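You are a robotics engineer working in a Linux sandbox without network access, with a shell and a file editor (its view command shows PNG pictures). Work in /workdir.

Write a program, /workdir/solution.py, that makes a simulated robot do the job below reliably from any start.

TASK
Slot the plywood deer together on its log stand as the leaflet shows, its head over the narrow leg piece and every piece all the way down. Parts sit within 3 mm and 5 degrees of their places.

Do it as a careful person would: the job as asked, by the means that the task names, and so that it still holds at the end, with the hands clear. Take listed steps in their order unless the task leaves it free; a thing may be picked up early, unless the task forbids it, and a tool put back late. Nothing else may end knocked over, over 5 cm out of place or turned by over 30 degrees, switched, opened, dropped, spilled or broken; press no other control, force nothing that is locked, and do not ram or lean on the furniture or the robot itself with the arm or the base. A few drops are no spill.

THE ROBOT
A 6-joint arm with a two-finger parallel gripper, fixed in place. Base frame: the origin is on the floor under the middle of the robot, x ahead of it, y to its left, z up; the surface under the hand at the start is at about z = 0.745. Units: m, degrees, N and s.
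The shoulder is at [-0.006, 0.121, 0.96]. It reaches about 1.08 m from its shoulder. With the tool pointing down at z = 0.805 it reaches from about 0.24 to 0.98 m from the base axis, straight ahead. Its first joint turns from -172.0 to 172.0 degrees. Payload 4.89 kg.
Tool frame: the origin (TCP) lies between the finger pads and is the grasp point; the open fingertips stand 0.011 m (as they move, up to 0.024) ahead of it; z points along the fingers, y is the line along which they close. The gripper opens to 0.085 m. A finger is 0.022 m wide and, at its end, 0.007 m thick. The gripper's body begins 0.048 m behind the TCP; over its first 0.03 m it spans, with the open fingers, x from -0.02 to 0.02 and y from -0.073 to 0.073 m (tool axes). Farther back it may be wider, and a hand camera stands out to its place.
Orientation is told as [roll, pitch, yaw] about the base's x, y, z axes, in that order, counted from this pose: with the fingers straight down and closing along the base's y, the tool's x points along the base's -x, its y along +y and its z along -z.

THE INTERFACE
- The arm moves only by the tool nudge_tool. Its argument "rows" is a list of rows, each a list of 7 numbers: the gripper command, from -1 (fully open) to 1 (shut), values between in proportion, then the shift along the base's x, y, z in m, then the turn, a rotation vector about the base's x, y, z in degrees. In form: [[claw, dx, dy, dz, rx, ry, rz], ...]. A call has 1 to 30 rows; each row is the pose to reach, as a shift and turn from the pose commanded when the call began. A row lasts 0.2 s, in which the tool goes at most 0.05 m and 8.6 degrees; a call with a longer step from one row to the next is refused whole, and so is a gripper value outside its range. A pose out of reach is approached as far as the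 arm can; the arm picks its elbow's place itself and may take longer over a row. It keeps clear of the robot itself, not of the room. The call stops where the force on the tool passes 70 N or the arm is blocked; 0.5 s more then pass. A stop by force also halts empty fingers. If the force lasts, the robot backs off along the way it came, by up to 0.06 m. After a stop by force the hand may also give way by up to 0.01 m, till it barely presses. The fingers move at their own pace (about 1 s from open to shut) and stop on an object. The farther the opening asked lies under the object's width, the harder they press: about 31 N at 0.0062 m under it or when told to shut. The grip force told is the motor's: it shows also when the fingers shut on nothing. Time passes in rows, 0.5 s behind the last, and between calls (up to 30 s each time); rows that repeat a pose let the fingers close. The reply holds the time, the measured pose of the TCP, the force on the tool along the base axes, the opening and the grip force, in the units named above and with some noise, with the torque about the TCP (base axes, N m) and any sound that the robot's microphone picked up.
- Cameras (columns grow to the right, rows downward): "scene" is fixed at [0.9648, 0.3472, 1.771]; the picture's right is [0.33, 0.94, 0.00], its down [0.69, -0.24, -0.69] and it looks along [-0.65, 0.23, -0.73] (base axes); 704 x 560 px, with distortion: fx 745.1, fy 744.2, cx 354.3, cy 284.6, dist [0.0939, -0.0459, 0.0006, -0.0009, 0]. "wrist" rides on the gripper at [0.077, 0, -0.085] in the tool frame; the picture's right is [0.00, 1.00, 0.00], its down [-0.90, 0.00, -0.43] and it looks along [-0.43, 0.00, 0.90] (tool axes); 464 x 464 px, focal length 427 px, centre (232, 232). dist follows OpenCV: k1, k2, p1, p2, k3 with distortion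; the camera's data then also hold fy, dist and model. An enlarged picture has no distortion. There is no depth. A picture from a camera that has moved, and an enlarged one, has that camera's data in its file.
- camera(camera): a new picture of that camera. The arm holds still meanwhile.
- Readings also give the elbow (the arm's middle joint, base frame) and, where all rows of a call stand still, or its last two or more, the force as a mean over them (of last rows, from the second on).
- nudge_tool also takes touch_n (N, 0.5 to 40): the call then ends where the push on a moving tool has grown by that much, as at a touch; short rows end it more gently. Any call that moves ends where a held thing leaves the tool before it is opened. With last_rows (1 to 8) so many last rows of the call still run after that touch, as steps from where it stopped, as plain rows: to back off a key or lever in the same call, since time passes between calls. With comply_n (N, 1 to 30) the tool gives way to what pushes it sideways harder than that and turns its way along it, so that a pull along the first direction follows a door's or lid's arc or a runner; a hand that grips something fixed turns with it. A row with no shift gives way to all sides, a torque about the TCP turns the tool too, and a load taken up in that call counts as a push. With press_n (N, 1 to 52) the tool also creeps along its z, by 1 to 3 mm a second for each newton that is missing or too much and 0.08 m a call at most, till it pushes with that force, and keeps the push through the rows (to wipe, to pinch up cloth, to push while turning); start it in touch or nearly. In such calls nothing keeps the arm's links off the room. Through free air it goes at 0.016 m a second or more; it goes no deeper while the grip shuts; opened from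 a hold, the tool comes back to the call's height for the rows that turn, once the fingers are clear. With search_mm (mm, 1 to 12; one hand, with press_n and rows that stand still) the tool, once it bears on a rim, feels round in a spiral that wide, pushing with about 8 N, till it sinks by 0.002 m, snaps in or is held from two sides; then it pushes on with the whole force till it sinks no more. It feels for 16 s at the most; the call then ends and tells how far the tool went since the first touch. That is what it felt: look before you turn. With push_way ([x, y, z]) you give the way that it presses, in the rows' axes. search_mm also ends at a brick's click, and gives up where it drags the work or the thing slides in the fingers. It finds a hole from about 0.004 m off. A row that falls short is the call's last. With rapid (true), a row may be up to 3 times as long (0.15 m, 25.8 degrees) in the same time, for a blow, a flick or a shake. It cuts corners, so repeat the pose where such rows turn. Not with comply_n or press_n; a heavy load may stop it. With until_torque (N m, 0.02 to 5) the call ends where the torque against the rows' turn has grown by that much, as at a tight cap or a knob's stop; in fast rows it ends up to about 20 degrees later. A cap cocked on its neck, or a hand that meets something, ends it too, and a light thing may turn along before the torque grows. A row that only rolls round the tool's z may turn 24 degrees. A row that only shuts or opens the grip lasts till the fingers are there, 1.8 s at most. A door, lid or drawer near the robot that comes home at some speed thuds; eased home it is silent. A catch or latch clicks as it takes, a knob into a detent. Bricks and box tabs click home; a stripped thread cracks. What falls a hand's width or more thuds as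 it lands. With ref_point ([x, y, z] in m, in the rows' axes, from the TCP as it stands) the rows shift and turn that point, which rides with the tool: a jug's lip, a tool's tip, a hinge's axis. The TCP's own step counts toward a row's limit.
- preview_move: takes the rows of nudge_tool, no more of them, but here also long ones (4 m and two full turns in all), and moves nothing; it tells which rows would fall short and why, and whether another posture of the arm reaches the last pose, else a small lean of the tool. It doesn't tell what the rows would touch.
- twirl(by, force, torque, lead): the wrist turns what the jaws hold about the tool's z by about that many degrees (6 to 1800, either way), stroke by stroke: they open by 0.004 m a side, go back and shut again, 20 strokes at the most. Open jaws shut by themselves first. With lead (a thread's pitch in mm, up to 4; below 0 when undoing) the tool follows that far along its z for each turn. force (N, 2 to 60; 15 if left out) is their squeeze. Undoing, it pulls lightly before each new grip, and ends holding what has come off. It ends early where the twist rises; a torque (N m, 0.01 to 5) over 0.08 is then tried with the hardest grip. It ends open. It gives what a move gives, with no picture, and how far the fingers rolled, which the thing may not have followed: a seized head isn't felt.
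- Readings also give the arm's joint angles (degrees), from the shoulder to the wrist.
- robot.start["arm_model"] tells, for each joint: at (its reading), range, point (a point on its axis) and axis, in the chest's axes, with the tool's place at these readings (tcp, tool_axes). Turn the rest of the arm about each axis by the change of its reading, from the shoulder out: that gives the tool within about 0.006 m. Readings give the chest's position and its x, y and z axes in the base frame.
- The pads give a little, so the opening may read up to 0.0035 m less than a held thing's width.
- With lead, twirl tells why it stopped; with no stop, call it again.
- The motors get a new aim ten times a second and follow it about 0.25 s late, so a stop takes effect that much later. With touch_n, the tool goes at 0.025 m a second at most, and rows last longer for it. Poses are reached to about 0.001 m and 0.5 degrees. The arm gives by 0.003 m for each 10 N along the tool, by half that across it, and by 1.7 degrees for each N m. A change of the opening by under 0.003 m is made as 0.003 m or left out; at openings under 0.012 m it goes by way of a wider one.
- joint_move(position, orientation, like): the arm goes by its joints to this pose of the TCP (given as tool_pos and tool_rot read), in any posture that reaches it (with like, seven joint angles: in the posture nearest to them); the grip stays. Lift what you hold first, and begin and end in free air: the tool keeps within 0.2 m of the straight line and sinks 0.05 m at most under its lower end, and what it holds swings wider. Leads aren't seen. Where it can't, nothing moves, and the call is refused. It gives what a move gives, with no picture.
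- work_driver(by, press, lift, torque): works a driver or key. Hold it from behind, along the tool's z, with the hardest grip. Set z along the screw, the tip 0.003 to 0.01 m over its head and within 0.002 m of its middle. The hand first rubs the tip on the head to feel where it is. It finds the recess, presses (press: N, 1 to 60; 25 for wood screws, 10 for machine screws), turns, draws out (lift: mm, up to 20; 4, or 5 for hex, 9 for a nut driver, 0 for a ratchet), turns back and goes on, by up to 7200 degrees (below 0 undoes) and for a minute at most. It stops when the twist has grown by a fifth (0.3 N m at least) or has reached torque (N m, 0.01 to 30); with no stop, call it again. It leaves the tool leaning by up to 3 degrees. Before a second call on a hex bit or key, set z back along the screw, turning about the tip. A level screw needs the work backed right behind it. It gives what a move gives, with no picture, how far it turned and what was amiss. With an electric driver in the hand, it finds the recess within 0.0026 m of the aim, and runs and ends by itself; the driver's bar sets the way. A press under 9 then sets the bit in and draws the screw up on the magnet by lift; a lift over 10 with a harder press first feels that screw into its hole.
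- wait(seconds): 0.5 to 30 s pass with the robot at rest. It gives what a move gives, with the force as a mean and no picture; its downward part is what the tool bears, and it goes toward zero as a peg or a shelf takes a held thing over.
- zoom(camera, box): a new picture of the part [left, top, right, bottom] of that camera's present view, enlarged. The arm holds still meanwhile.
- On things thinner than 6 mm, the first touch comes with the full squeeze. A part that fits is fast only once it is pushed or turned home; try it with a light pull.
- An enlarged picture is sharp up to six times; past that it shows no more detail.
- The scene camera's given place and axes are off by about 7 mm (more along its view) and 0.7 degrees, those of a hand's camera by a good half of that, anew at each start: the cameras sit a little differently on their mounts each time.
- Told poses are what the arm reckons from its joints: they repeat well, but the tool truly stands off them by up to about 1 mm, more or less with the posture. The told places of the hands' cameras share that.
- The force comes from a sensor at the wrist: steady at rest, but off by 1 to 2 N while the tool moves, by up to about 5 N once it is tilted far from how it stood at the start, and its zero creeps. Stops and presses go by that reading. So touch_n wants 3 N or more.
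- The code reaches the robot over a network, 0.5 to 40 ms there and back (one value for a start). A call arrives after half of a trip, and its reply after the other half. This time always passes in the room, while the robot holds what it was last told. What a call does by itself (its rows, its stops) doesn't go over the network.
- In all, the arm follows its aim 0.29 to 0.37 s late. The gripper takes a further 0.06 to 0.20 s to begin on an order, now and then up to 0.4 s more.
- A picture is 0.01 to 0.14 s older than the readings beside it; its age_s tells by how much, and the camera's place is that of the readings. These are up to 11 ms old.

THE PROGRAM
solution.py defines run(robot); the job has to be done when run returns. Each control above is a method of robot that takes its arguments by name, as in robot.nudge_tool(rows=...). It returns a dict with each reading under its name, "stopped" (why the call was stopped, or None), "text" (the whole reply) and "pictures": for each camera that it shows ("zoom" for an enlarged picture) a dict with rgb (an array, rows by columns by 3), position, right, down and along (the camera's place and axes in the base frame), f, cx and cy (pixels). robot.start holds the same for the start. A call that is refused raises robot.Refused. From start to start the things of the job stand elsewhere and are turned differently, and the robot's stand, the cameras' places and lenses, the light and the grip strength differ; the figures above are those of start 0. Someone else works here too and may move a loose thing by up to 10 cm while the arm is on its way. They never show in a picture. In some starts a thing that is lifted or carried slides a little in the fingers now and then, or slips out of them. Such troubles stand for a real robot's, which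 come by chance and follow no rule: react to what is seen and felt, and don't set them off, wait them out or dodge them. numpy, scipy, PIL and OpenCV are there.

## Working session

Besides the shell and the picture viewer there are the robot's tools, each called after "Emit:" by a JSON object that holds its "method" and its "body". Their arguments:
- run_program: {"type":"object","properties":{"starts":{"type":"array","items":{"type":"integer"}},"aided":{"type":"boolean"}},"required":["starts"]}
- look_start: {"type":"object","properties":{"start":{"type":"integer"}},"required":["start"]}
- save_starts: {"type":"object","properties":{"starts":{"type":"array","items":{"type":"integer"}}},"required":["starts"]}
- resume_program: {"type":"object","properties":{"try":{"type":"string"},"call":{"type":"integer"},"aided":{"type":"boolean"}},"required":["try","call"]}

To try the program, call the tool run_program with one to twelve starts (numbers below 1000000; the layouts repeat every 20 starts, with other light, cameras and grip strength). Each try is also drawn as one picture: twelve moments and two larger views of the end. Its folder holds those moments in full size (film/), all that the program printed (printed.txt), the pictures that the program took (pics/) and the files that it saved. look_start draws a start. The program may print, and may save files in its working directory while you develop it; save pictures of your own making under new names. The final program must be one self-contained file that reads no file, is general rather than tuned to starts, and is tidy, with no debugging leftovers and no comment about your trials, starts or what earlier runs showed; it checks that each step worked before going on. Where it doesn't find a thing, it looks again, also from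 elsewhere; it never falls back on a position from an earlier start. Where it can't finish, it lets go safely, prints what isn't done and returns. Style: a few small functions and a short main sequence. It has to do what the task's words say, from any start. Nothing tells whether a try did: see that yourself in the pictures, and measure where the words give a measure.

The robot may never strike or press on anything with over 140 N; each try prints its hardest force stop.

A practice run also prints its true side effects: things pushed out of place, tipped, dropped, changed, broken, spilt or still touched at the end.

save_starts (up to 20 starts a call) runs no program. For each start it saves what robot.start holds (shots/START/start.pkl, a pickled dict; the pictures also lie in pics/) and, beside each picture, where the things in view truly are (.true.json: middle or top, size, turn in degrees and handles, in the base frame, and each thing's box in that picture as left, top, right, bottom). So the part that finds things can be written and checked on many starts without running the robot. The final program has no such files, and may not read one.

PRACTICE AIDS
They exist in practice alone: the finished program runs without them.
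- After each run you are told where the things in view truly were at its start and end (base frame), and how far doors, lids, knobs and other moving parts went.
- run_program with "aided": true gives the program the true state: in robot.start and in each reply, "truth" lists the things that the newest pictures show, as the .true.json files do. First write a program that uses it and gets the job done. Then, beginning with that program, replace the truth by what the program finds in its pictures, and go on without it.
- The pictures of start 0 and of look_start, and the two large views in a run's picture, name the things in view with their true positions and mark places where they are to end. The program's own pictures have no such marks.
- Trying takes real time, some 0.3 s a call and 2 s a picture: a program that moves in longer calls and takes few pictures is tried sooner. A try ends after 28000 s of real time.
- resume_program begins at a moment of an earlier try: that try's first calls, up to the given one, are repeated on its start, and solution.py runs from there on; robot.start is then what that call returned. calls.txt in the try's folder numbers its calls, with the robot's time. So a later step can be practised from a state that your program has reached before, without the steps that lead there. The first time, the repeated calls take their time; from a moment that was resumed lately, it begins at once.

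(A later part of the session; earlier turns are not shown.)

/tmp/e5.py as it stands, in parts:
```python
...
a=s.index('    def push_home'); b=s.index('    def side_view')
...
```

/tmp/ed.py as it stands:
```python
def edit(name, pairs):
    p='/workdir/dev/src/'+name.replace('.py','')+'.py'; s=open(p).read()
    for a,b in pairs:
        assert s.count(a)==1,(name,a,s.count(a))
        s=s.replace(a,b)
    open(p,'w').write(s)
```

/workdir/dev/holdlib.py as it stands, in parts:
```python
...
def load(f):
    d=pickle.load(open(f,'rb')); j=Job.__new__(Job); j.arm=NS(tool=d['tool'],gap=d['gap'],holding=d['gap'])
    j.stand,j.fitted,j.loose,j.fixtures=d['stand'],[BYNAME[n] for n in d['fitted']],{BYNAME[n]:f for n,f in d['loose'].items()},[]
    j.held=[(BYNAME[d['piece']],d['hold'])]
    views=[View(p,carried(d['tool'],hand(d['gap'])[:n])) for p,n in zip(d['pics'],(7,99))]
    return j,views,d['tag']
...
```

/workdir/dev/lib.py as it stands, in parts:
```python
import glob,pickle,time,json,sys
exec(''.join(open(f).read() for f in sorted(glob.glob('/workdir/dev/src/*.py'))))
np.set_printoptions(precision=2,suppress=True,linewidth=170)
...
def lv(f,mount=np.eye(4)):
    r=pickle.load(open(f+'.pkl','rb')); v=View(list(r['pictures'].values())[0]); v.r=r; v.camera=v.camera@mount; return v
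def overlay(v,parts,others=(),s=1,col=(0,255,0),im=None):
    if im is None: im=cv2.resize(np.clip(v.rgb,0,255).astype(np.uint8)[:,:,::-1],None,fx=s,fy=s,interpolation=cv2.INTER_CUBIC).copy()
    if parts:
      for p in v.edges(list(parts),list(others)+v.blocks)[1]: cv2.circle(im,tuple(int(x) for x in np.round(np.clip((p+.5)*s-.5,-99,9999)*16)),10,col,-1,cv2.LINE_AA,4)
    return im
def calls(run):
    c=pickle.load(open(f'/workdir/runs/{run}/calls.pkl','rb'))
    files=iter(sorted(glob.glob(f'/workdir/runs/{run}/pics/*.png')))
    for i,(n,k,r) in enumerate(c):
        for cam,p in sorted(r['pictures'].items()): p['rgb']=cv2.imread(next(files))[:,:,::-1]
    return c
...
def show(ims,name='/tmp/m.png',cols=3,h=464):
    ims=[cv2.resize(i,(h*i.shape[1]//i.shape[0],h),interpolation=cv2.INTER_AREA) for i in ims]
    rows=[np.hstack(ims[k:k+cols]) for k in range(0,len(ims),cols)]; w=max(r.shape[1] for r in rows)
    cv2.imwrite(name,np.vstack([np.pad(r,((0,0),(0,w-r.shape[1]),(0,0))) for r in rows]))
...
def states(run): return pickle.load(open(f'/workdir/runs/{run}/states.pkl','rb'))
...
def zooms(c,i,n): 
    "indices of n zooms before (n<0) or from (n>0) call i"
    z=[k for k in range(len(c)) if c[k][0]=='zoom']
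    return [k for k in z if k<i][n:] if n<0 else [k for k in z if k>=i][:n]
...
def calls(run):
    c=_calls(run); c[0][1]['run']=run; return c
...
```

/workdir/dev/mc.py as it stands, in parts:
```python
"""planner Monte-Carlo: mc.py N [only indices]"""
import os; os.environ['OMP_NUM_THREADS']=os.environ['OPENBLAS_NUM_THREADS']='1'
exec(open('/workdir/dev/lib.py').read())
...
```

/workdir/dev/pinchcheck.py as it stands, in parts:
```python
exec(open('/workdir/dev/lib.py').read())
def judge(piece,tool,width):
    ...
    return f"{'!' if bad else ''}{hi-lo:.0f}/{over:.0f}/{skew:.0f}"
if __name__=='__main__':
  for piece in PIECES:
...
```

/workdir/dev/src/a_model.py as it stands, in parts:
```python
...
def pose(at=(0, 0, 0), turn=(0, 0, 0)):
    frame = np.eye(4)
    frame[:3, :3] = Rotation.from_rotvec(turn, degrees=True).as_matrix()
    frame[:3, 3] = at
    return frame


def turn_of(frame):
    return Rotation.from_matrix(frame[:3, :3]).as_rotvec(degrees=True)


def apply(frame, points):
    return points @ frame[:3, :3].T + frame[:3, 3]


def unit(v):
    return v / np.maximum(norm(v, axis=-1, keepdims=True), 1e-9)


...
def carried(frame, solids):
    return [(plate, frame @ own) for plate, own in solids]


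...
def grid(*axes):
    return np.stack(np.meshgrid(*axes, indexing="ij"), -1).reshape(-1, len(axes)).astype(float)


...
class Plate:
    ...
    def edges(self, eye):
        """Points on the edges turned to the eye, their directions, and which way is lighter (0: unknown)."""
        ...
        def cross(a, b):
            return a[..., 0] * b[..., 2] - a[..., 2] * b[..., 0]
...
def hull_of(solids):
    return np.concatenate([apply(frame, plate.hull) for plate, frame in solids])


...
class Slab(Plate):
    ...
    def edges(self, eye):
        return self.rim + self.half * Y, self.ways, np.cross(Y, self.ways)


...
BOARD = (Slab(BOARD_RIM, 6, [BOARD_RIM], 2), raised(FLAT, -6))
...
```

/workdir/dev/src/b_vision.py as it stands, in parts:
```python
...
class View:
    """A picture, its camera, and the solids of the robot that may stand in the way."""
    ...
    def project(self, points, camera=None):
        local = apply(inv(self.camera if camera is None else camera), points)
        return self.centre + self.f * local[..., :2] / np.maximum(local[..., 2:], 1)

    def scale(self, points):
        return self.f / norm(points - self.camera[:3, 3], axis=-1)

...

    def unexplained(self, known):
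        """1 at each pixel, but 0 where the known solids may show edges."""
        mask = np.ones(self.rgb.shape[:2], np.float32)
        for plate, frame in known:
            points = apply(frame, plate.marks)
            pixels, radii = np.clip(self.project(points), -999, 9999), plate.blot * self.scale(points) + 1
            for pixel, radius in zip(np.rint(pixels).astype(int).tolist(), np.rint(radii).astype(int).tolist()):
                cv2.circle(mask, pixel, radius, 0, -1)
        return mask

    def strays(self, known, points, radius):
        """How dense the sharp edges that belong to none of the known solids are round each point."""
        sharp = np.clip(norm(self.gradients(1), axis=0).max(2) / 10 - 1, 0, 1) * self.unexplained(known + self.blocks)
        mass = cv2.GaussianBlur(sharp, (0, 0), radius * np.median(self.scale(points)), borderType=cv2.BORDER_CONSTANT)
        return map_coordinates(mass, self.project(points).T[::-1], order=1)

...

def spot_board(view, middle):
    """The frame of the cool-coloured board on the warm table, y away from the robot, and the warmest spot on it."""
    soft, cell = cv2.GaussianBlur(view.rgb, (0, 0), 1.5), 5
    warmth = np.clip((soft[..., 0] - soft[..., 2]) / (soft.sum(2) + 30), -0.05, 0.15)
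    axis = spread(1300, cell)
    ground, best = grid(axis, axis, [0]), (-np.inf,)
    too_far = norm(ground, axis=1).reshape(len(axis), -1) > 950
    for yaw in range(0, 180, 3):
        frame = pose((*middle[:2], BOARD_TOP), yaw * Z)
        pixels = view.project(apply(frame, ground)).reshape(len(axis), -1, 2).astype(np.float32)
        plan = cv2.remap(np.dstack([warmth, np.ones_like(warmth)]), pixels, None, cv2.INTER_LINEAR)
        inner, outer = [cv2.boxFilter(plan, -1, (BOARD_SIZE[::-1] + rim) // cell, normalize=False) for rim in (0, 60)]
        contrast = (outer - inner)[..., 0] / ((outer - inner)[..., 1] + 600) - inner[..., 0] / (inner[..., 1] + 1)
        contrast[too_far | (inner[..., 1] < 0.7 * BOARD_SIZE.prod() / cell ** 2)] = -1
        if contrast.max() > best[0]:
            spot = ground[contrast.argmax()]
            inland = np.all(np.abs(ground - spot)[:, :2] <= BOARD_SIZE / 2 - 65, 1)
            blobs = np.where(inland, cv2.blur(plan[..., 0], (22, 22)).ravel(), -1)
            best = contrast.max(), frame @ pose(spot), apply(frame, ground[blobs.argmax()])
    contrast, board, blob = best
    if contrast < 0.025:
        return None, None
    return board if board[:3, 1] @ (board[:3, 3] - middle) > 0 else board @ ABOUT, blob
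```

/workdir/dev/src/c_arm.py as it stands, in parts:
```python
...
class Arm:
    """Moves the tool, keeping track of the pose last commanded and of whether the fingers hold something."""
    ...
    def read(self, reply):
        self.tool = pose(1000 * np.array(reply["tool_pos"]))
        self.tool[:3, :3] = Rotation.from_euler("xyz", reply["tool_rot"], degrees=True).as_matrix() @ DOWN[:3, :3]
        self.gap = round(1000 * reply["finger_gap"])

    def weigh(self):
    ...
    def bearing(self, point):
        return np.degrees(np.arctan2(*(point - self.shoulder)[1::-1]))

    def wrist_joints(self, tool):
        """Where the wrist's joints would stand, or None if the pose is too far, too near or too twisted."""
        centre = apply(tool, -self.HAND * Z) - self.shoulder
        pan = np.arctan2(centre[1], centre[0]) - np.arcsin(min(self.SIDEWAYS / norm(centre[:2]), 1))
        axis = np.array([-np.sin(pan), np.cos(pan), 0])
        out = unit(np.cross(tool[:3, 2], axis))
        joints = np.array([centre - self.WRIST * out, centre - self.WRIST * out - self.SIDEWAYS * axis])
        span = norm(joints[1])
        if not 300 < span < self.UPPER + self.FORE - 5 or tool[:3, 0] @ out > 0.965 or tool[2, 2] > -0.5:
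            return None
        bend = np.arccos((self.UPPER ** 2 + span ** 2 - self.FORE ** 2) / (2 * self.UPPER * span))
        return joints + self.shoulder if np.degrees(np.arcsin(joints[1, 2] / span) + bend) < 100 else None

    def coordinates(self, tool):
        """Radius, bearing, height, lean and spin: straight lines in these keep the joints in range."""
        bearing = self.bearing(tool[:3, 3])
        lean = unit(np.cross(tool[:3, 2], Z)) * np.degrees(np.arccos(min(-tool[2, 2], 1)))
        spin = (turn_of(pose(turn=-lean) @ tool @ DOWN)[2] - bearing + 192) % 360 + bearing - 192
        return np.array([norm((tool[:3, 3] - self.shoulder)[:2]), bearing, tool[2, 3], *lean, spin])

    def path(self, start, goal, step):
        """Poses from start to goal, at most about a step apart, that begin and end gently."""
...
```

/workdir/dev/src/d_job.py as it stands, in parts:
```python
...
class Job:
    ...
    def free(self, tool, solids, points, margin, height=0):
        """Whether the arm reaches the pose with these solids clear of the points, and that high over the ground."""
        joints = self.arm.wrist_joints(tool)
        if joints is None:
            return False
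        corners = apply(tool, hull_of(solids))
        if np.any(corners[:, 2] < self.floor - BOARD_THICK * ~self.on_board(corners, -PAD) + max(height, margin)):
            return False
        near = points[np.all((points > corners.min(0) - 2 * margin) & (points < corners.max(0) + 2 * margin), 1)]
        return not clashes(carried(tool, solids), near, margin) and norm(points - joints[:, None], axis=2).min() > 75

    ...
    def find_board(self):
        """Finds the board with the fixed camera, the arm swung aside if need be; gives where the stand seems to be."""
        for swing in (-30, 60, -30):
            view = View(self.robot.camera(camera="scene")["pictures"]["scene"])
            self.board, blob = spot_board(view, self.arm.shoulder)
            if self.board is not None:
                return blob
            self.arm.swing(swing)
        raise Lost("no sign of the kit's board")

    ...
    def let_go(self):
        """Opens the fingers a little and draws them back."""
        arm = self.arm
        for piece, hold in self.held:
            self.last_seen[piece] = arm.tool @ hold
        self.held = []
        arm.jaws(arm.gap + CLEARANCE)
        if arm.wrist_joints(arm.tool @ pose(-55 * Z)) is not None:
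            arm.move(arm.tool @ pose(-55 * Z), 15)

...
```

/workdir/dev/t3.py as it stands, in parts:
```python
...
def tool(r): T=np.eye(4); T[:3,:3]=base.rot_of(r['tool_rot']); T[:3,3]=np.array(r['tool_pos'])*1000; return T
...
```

View /tmp/m.png

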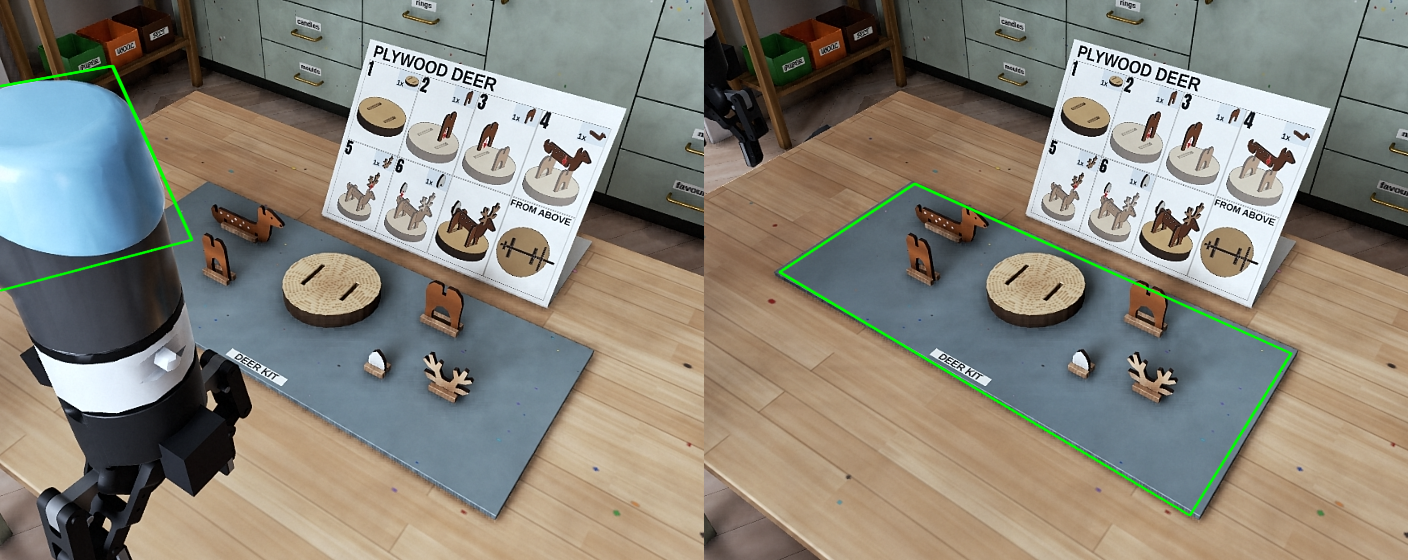

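```bash
cd /workdir; cat > /tmp/f.py <<'E'
exec(open('/tmp/ed.py').read())
edit('c_arm',[
('''        self.gap = round(1000 * reply["finger_gap"])
''','''        self.gap, self.elbow = round(1000 * reply["finger_gap"]), 1000 * np.array(reply["elbow"])
'''),
('''    def wrist_joints(self, tool):
        """Where the wrist's joints would stand, or None if the pose is too far, too near or too twisted."""
        centre = apply(tool, -self.HAND * Z) - self.shoulder
        pan = np.arctan2(centre[1], centre[0]) - np.arcsin(min(self.SIDEWAYS / norm(centre[:2]), 1))
        axis = np.array([-np.sin(pan), np.cos(pan), 0])
        out = unit(np.cross(tool[:3, 2], axis))
        joints = np.array([centre - self.WRIST * out, centre - self.WRIST * out - self.SIDEWAYS * axis])
        span = norm(joints[1])
        if not 300 < span < self.UPPER + self.FORE - 5 or tool[:3, 0] @ out > 0.965 or tool[2, 2] > -0.5:
            return None
        bend = np.arccos((self.UPPER ** 2 + span ** 2 - self.FORE ** 2) / (2 * self.UPPER * span))
        return joints + self.shoulder if np.degrees(np.arcsin(joints[1, 2] / span) + bend) < 100 else None
''','''    def wrist_joints(self, tool):
        """Where the wrist's three joints would stand, from the hand backwards."""
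        centre = apply(tool, -self.HAND * Z)
        pan = np.radians(self.bearing(centre)) - np.arcsin(min(self.SIDEWAYS / norm((centre - self.shoulder)[:2]), 1))
        axis = np.array([-np.sin(pan), np.cos(pan), 0])
        return centre - np.cumsum([0 * Z, self.WRIST * unit(np.cross(tool[:3, 2], axis)), self.SIDEWAYS * axis], 0)

    def reaches(self, tool):
        """Whether the pose is neither too far, too near nor too twisted."""
        last, middle, first = self.wrist_joints(tool) - self.shoulder
        span, twist = norm(first), tool[:3, 0] @ unit(last - middle)
        if not 300 < span < self.UPPER + self.FORE - 5 or twist > 0.965 or tool[2, 2] > -0.5:
            return False
        bend = np.arccos((self.UPPER ** 2 + span ** 2 - self.FORE ** 2) / (2 * self.UPPER * span))
        return np.degrees(np.arcsin(first[2] / span) + bend) < 100

    def bones(self):
        """Points along the arm as it stands, from the fingers to the elbow."""
        chain = [self.tool[:3, 3], *self.wrist_joints(self.tool), self.elbow]
        return np.concatenate([np.linspace(a, b, 12) for a, b in zip(chain, chain[1:])])
'''),
])
edit('d_job',[
('''        joints = self.arm.wrist_joints(tool)
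        if joints is None:
            return False
        corners = apply(tool, hull_of(solids))
''','''        if not self.arm.reaches(tool):
            return False
        corners, joints = apply(tool, hull_of(solids)), self.arm.wrist_joints(tool)[1:]
'''),
('if arm.wrist_joints(arm.tool @ pose(-55 * Z)) is not None:','if arm.reaches(arm.tool @ pose(-55 * Z)):'),
('spot_board(view, self.arm.shoulder)','spot_board(view, self.arm.shoulder, view.apart_from([(self.arm.bones(), 70)]))'),
])
edit('b_vision',[
('''    def unexplained(self, known):
        """1 at each pixel, but 0 where the known solids may show edges."""
        mask = np.ones(self.rgb.shape[:2], np.float32)
        for plate, frame in known:
            points = apply(frame, plate.marks)
            pixels, radii = np.clip(self.project(points), -999, 9999), plate.blot * self.scale(points) + 1
            for pixel, radius in zip(np.rint(pixels).astype(int).tolist(), np.rint(radii).astype(int).tolist()):
                cv2.circle(mask, pixel, radius, 0, -1)
        return mask
''','''    def apart_from(self, balls):
        """1 at each pixel, but 0 where the balls show; they are given in groups, as (centres, radius)."""
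        mask = np.ones(self.rgb.shape[:2], np.float32)
        for centres, size in balls:
            pixels, radii = np.clip(self.project(centres), -999, 9999), size * self.scale(centres) + 1
            for pixel, radius in zip(np.rint(pixels).astype(int).tolist(), np.rint(radii).astype(int).tolist()):
                cv2.circle(mask, pixel, radius, 0, -1)
        return mask

    def unexplained(self, known):
        """1 at each pixel, but 0 where the known solids may show edges."""
        return self.apart_from((apply(frame, plate.marks), plate.blot) for plate, frame in known)
'''),
('def spot_board(view, middle):','def spot_board(view, middle, unhidden):'),
('np.dstack([warmth, np.ones_like(warmth)])','np.dstack([warmth * unhidden, unhidden])'),
])
E
python /tmp/f.py; ls shots | wc -l; cat > dev/boardreg.py <<'E'
import os; os.environ['OMP_NUM_THREADS']=os.environ['OPENBLAS_NUM_THREADS']='1'
src=open('/workdir/dev/lib.py').read().replace("for f in sorted(glob.glob('/workdir/dev/src/*.py'))))","for f in sorted(glob.glob('/workdir/dev/src/*.py'))).replace('    contrast, board, blob = best','    contrast, board, blob = best; view.contrast=contrast'))")
exec(src); cv2.setNumThreads(1)
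from multiprocessing import Pool
TRUE={}
for f in glob.glob('/workdir/shots/*/pics/000_scene.true.json'):
    d=json.load(open(f)); d=d if isinstance(d,list) else d.get('things',d)
    for t in d:
        if 'board' in t['name']: TRUE[int(f.split('/')[3])%20]=1000*np.array(t.get('middle') or t.get('top'))
class R: pass
def get(f):
    if 'shots' in f: return pickle.load(open(f,'rb')),int(f.split('/')[3])
    s=pickle.load(open(f,'rb'))[0][2]; s['pictures']['scene']['rgb']=cv2.imread(f.replace('calls.pkl','pics/000_scene.png'))[:,:,::-1]; return s,int(f.split('/')[3].split('start')[1])
def one(f):
    s,n=get(f); r=R(); r.start=s; a=Arm(r); v=View(s['pictures']['scene']); out=[]
    for m in (np.ones(v.rgb.shape[:2],np.float32),v.apart_from([(a.bones(),70)])):
        b,blob=spot_board(v,a.shoulder,m); t=TRUE.get(n%20,np.zeros(3))
        out.append((round(float(v.contrast),3),None if b is None else int(norm((b[:3,3]-t)[:2])),None if b is None else int(turn_of(b)[2]),None if b is None else int(norm((blob-t-(0,34,0))[:2]))))
    return n,out,f
if __name__=='__main__':
    F={int(f.split('/')[3].split('start')[1]):f for f in sorted(glob.glob('/workdir/runs/0[234]*/calls.pkl')) if f.split('/')[3][:3] not in('039','040','041')}
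    F.update({int(f.split('/')[3]):f for f in glob.glob('/workdir/shots/*/start.pkl')})
    with Pool(2) as p: res=p.map(one,[F[k] for k in sorted(F)],1)
    pickle.dump(res,open('/tmp/board.pkl','wb')); print(len(res),len(TRUE))
    for k in (0,1): print(np.percentile([r[1][k][0] for r in res],[0,2,10,50]))
    for n,o,f in res:
        if any(x[1] is None or x[1]>45 or abs(x[2])>4 or x[3]>60 for x in o): print(n,o)
E
time timeout 570 python dev/boardreg.py
```

```text
60Traceback (most recent call last):
  File "/workdir/dev/boardreg.py", line 9, in <module>
    if 'board' in t['name']: TRUE[int(f.split('/')[3])%20]=1000*np.array(t.get('middle') or t.get('top'))
                                                           ~~~~^~~~~~~~~~~~~~~~~~~~~~~~~~~~~~~~~~~~~~~~~~
TypeError: unsupported operand type(s) for *: 'int' and 'NoneType'

real	0m0.386s
user	0m0.333s
sys	0m0.044s
```

```bash
cd /workdir; python -c "
import json; d=json.load(open('shots/0/pics/000_scene.true.json')); print(str(d)[-700:])"
```

```text
[346, 240, 357, 283]}, {'name': 'wide leg piece', 'centre': [0.37, 0.77, 0.793], 'size': [0.058, 0.006, 0.078], 'yaw': 0.0, 'tilt': 0, 'foot_top_z': [0.754, 0.832], 'box': [471, 362, 494, 413]}, {'name': 'deer body', 'centre': [0.0, 0.77, 0.791], 'size': [0.159, 0.006, 0.075], 'yaw': 0.0, 'tilt': 0, 'foot_top_z': [0.754, 0.829], 'box': [382, 216, 415, 264]}, {'name': 'antler piece', 'centre': [0.435, 0.665, 0.784], 'size': [0.072, 0.006, 0.06], 'yaw': 0.0, 'tilt': 0, 'foot_top_z': [0.754, 0.814], 'box': [427, 416, 450, 463]}, {'name': 'deer tail', 'centre': [0.34, 0.645, 0.773], 'size': [0.026, 0.006, 0.039], 'yaw': 0.0, 'tilt': 0, 'foot_top_z': [0.754, 0.793], 'box': [397, 390, 407, 411]}]}
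```

```bash
cd /workdir; python - <<'E'
s=open('dev/boardreg.py').read()
s=s.replace("""if 'board' in t['name']: TRUE[int(f.split('/')[3])%20]=1000*np.array(t.get('middle') or t.get('top'))""","""for nm,off in (('deer body',(200,-75,0)),('wide leg piece',(-170,-75,0))):
            if t['name']==nm: TRUE[int(f.split('/')[3])%20]=1000*np.array(t['centre'])+off""")
open('dev/boardreg.py','w').write(s)
E
time timeout 570 python dev/boardreg.py
```

```text
164 20
[0.05 0.07 0.08 0.1 ]
[0.04 0.05 0.08 0.1 ]
8 [(0.085, 0, 0, 1), (0.044, 30, 12, 5)]
51 [(0.1, 5, 0, 4), (0.075, 29, -6, 7)]
103 [(0.072, 53, 0, 68), (0.072, 53, 0, 68)]
111 [(0.068, 9, 0, 16), (0.053, 51, 3, 14)]
137 [(0.077, 55, 0, 30), (0.077, 55, 0, 30)]
145 [(0.089, 687, -29, 940), (0.097, 7, 0, 18)]
227 [(0.109, 46, 0, 38), (0.109, 46, 0, 38)]
239 [(0.074, 11, 0, 228), (0.074, 11, 0, 228)]
real	2m50.083s
user	4m47.210s
sys	0m46.332s
```

```bash
cd /workdir; cat > /tmp/c.py <<'E'
__name__='x'; exec(open('/workdir/dev/boardreg.py').read())
res={n:f for n,o,f in pickle.load(open('/tmp/board.pkl','rb'))}; ims=[]
for n in (8,51,111,145,239,103):
    s,_=get(res[n]); r=R(); r.start=s; a=Arm(r); v=View(s['pictures']['scene']); m=v.apart_from([(a.bones(),70)])
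    b,blob=spot_board(v,a.shoulder,m); v.rgb[m==0]*=(1,0.6,0.6)
    im=overlay(v,carried(b,[BOARD]),s=1); cv2.circle(im,tuple(v.project(blob).astype(int).tolist()),6,(255,0,0),2); ims.append(im)
show(ims,cols=3,h=420)
E
python /tmp/c.py
```

```text
(no output)
```

View /tmp/m.png

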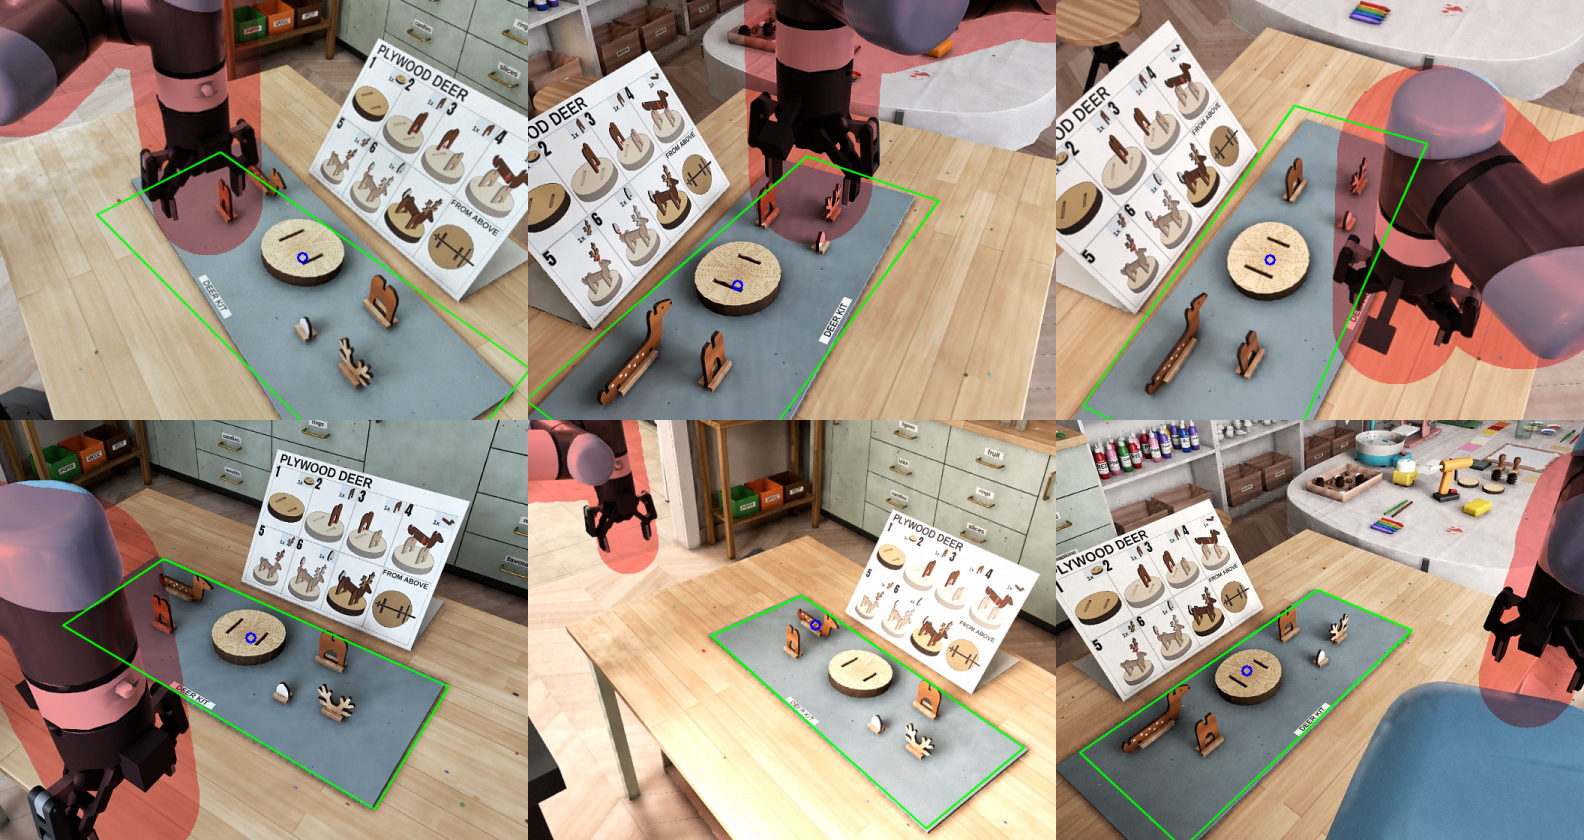

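```bash
cd /workdir; cat > /tmp/f.py <<'E'
exec(open('/tmp/ed.py').read())
edit('c_arm',[
('''        """Points along the arm as it stands, from the fingers to the elbow."""
        chain = [self.tool[:3, 3], *self.wrist_joints(self.tool), self.elbow]
''','''        """Points along the arm as it stands, from the hand to the shoulder; the upper arm is set off to one side."""
        joints = self.wrist_joints(self.tool)
        aside = joints[1] - joints[2]
        chain = [apply(self.tool, -60 * Z), *joints, self.elbow, self.elbow + aside, self.shoulder + aside]
'''),
])
edit('b_vision',[('inner[..., 1] < 0.7 *','inner[..., 1] < 0.5 *'),
('''            pixels, radii = np.clip(self.project(centres), -999, 9999), size * self.scale(centres) + 1
''','''            pixels, radii = np.clip(self.project(centres), -9999, 9999), size * self.scale(centres) + 1
''')])
E
python /tmp/f.py; sed -i 's/for m in (np.ones(v.rgb.shape\[:2\],np.float32),v.apart_from(\[(a.bones(),70)\])):/for m in (v.apart_from([(a.bones(),60)]),v.apart_from([(a.bones(),70)])):/' dev/boardreg.py; time timeout 570 python dev/boardreg.py; python /tmp/c.py
```

```text
164 20
[0.05 0.07 0.08 0.1 ]
[0.05 0.07 0.08 0.1 ]
103 [(0.087, 427, 14, 384), (0.089, 422, 12, 402)]
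137 [(0.077, 55, 0, 30), (0.077, 55, 0, 30)]
227 [(0.109, 46, 0, 38), (0.109, 46, 0, 38)]
239 [(0.074, 11, 0, 228), (0.074, 11, 0, 228)]
real	2m51.991s
user	4m51.399s
sys	0m47.132s
```

View /tmp/m.png

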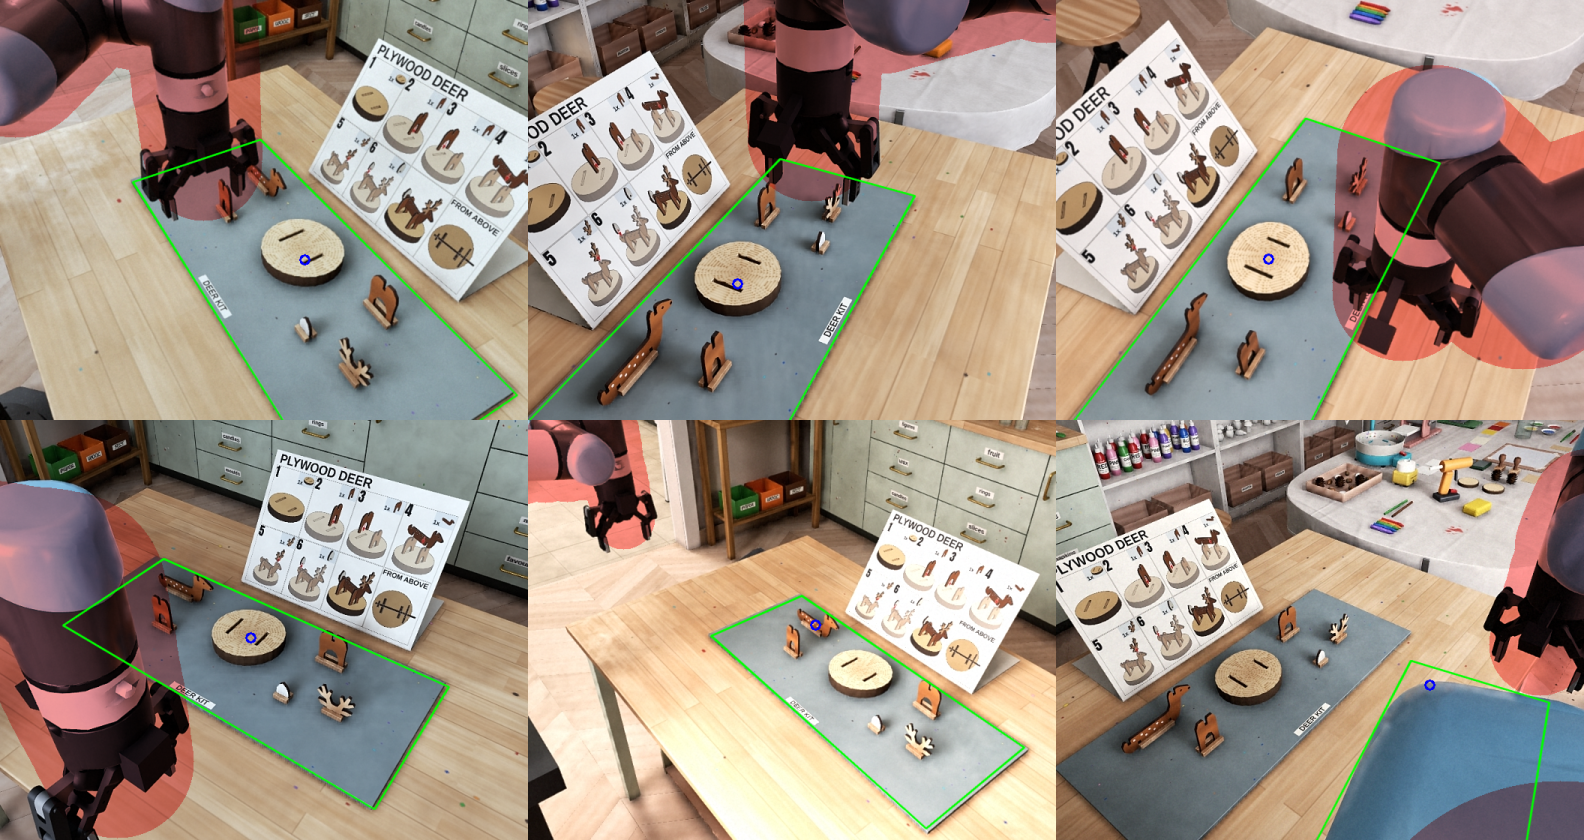

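```bash
cd /workdir; cat > /tmp/f.py <<'E'
exec(open('/tmp/ed.py').read())
edit('c_arm',[
('''        aside = joints[1] - joints[2]
''','''        aside = 1.25 * (joints[1] - joints[2])
''')])
s=open('/workdir/dev/src/b_vision.py').read(); old=open('/workdir/dev/src_bak5/b_vision.py').read()
a,b=s.index('    def apart_from'),s.index('    def strays'); c,d=old.index('    def unexplained'),old.index('    def strays')
s=s[:a]+'''    def clear_of(self, centres, radius):
        """Whether each pixel's line of sight misses all these balls."""
        rays = unit(np.insert(grid(*map(np.arange, self.size)) - self.centre, 2, self.f, 1))
        misses = [np.maximum(rays @ ball, 0) ** 2 < ball @ ball - radius ** 2 for ball in apply(inv(self.camera), centres)]
        return np.all(misses, 0).reshape(self.size).T

'''+old[c:d]+s[b:]
s=s.replace('''        misses = [np.maximum(rays @ ball, 0) ** 2 < ball @ ball - radius ** 2 for ball in apply(inv(self.camera), centres)]
''','''        balls = apply(inv(self.camera), centres)
        misses = [np.maximum(rays @ ball, 0) ** 2 < ball @ ball - radius ** 2 for ball in balls]
''')
open('/workdir/dev/src/b_vision.py','w').write(s)
edit('d_job',[('view.apart_from([(self.arm.bones(), 70)])','view.clear_of(self.arm.bones(), 75)')])
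E
python /tmp/f.py; sed -i 's/v.apart_from(\[(a.bones(),60)\])/v.clear_of(a.bones(),65)/; s/v.apart_from(\[(a.bones(),70)\])/v.clear_of(a.bones(),75)/' dev/boardreg.py /tmp/c.py; python /tmp/c.py;  time timeout 570 python dev/boardreg.py
```

```text
164 20
[0.05 0.07 0.08 0.1 ]
[0.05 0.06 0.08 0.1 ]
103 [(0.067, 56, 0, 68), (0.06, 58, 0, 68)]
137 [(0.077, 55, 0, 30), (0.077, 55, 0, 30)]
227 [(0.109, 46, 0, 38), (0.109, 46, 0, 38)]
239 [(0.074, 11, 0, 228), (0.074, 11, 0, 228)]
real	2m42.817s
user	5m18.128s
sys	0m2.263s
```

View /tmp/m.png

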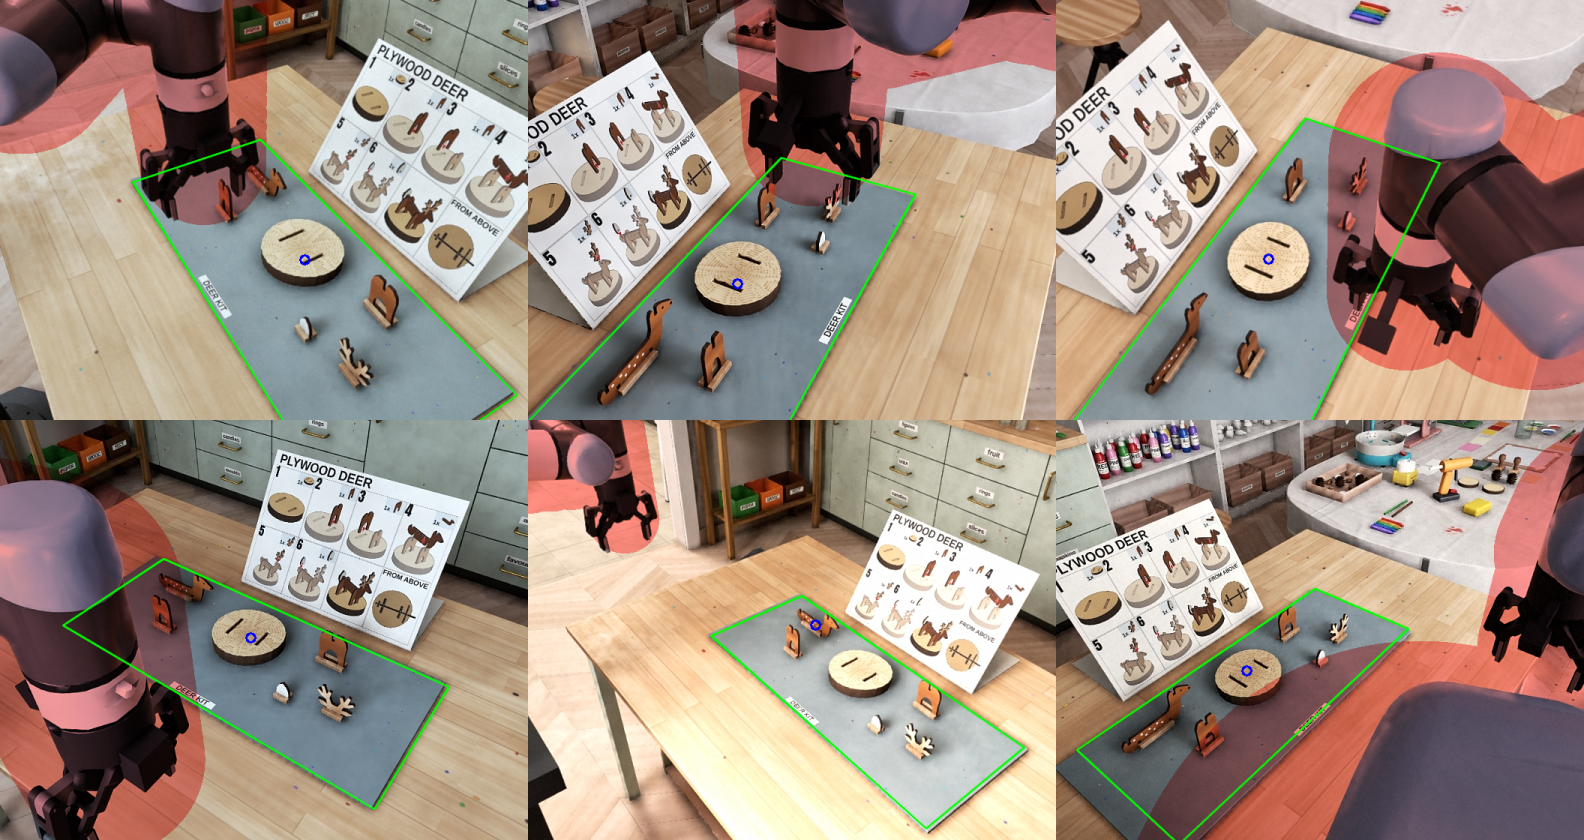

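```bash
cd /workdir; sed -i 's/view.clear_of(self.arm.bones(), 75)/view.clear_of(self.arm.bones(), 65)/' dev/src/d_job.py; grep -n -A14 'DROP body' runs/045_start135/log.txt | cut -c1-130; grep -n -A14 'DROP tail' runs/045_start141/log.txt | cut -c1-130; cat > /tmp/c.py <<'E'
exec(open('/workdir/dev/lib.py').read())
R='045_start135'; c=calls(R); S=states(R); st=[s for s in S if s[1]=='find_fallen' and s[2][0]=='body'][0]
ims=[c[i][2]['pictures']['zoom']['rgb'][:,:,::-1] for i in zooms(c,st[0],9)]
ims.append(cv2.imread(sorted(glob.glob(f'/workdir/runs/{R}/film/*'))[-1]))
show(ims,cols=5,h=320)
E
python /tmp/c.py
```

```text
77:  DROP body (298.4 783.7 908.6 -2 -179.7 -0.3)
78-[142] TROUBLE drop
79-[144] find_again body
80-[144] watch_deer
81-    fit wide lx3 v2 0.75 (300.8 779.5 753.8 0 0 -1.2) d(0 0.1 0 0 0 0.2)
82-[149] inspect body
83-    fit bodyx1 v2 0.07 (301.5 780.9 810 1.8 -0.3 -0.8) d(0.6 1.3 -1.8 1.8 -0.3 0.4)
84-[153] find_fallen body
85-    fit bodyx1 v3 0.26 (347.3 893.5 739.3 38.9 52.4 23.9) d(3.7 -5.7 3.2 -2.9 -3.6 0.5)*
86-[165] find_fallen body
87-[171] find_fallen body
88-[177] find_fallen body
89-    fit bodyx1 v3 0.29 (340 874.9 754 15.3 79.5 33.5) d(-2.2 -2.2 3.5 1.5 2 0.1)*
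90-[189] find_fallen body
91-[195] find_fallen body
135:  DROP tail (276.5 720.9 1028.5 -111.2 141.3 0.1)
136-[233] TROUBLE drop
137-[235] find_again tail
138-[235] watch_deer
139-    fit antlerx5 v2 0.78 (299 729.4 753.7 0 0.1 -0.5) d(0 -0.2 -0.1 0 0 0)
140-[240] find_fallen tail
141-    fit tailx1 v3 0.13 (336 794 765 156.3 -14.1 36.9) d(-2.4 -3 -2.4 -0.4 -1.2 -0.9)*
142-    fit tailx1 v3 0.25 (278.4 729.7 812 26.3 43.3 10.3) d(4.5 -1.7 -4.5 -1.5 -0.9 -2.0)*
143-[258] find_fallen tail
144-    fit tailx1 v3 0.07 (164.4 782.7 763.6 14 -76.4 -5.0) d(0.6 -1 0.2 3.8 -1.2 3.0)*
145-[270] find_fallen tail
146-    fit tailx1 v3 0.13 (338.4 660.5 771.7 -72.4 -31.7 -136.4) d(-2.2 -2.1 -1.2 0.3 1.9 5.3)*
147-    fit tailx1 v3 0.25 (613.7 722.7 947.8 -174.1 -5.5 35.3) d(1.6 0.1 -1.8 4.1 -7.7 3.0)*
148-[290] find_fallen tail
149-    fit tailx1 v3 0.25 (342.2 506 747.1 32.3 109.4 112.5) d(0.3 2.5 -0.7 8.1 -1.4 -1.6)*
```

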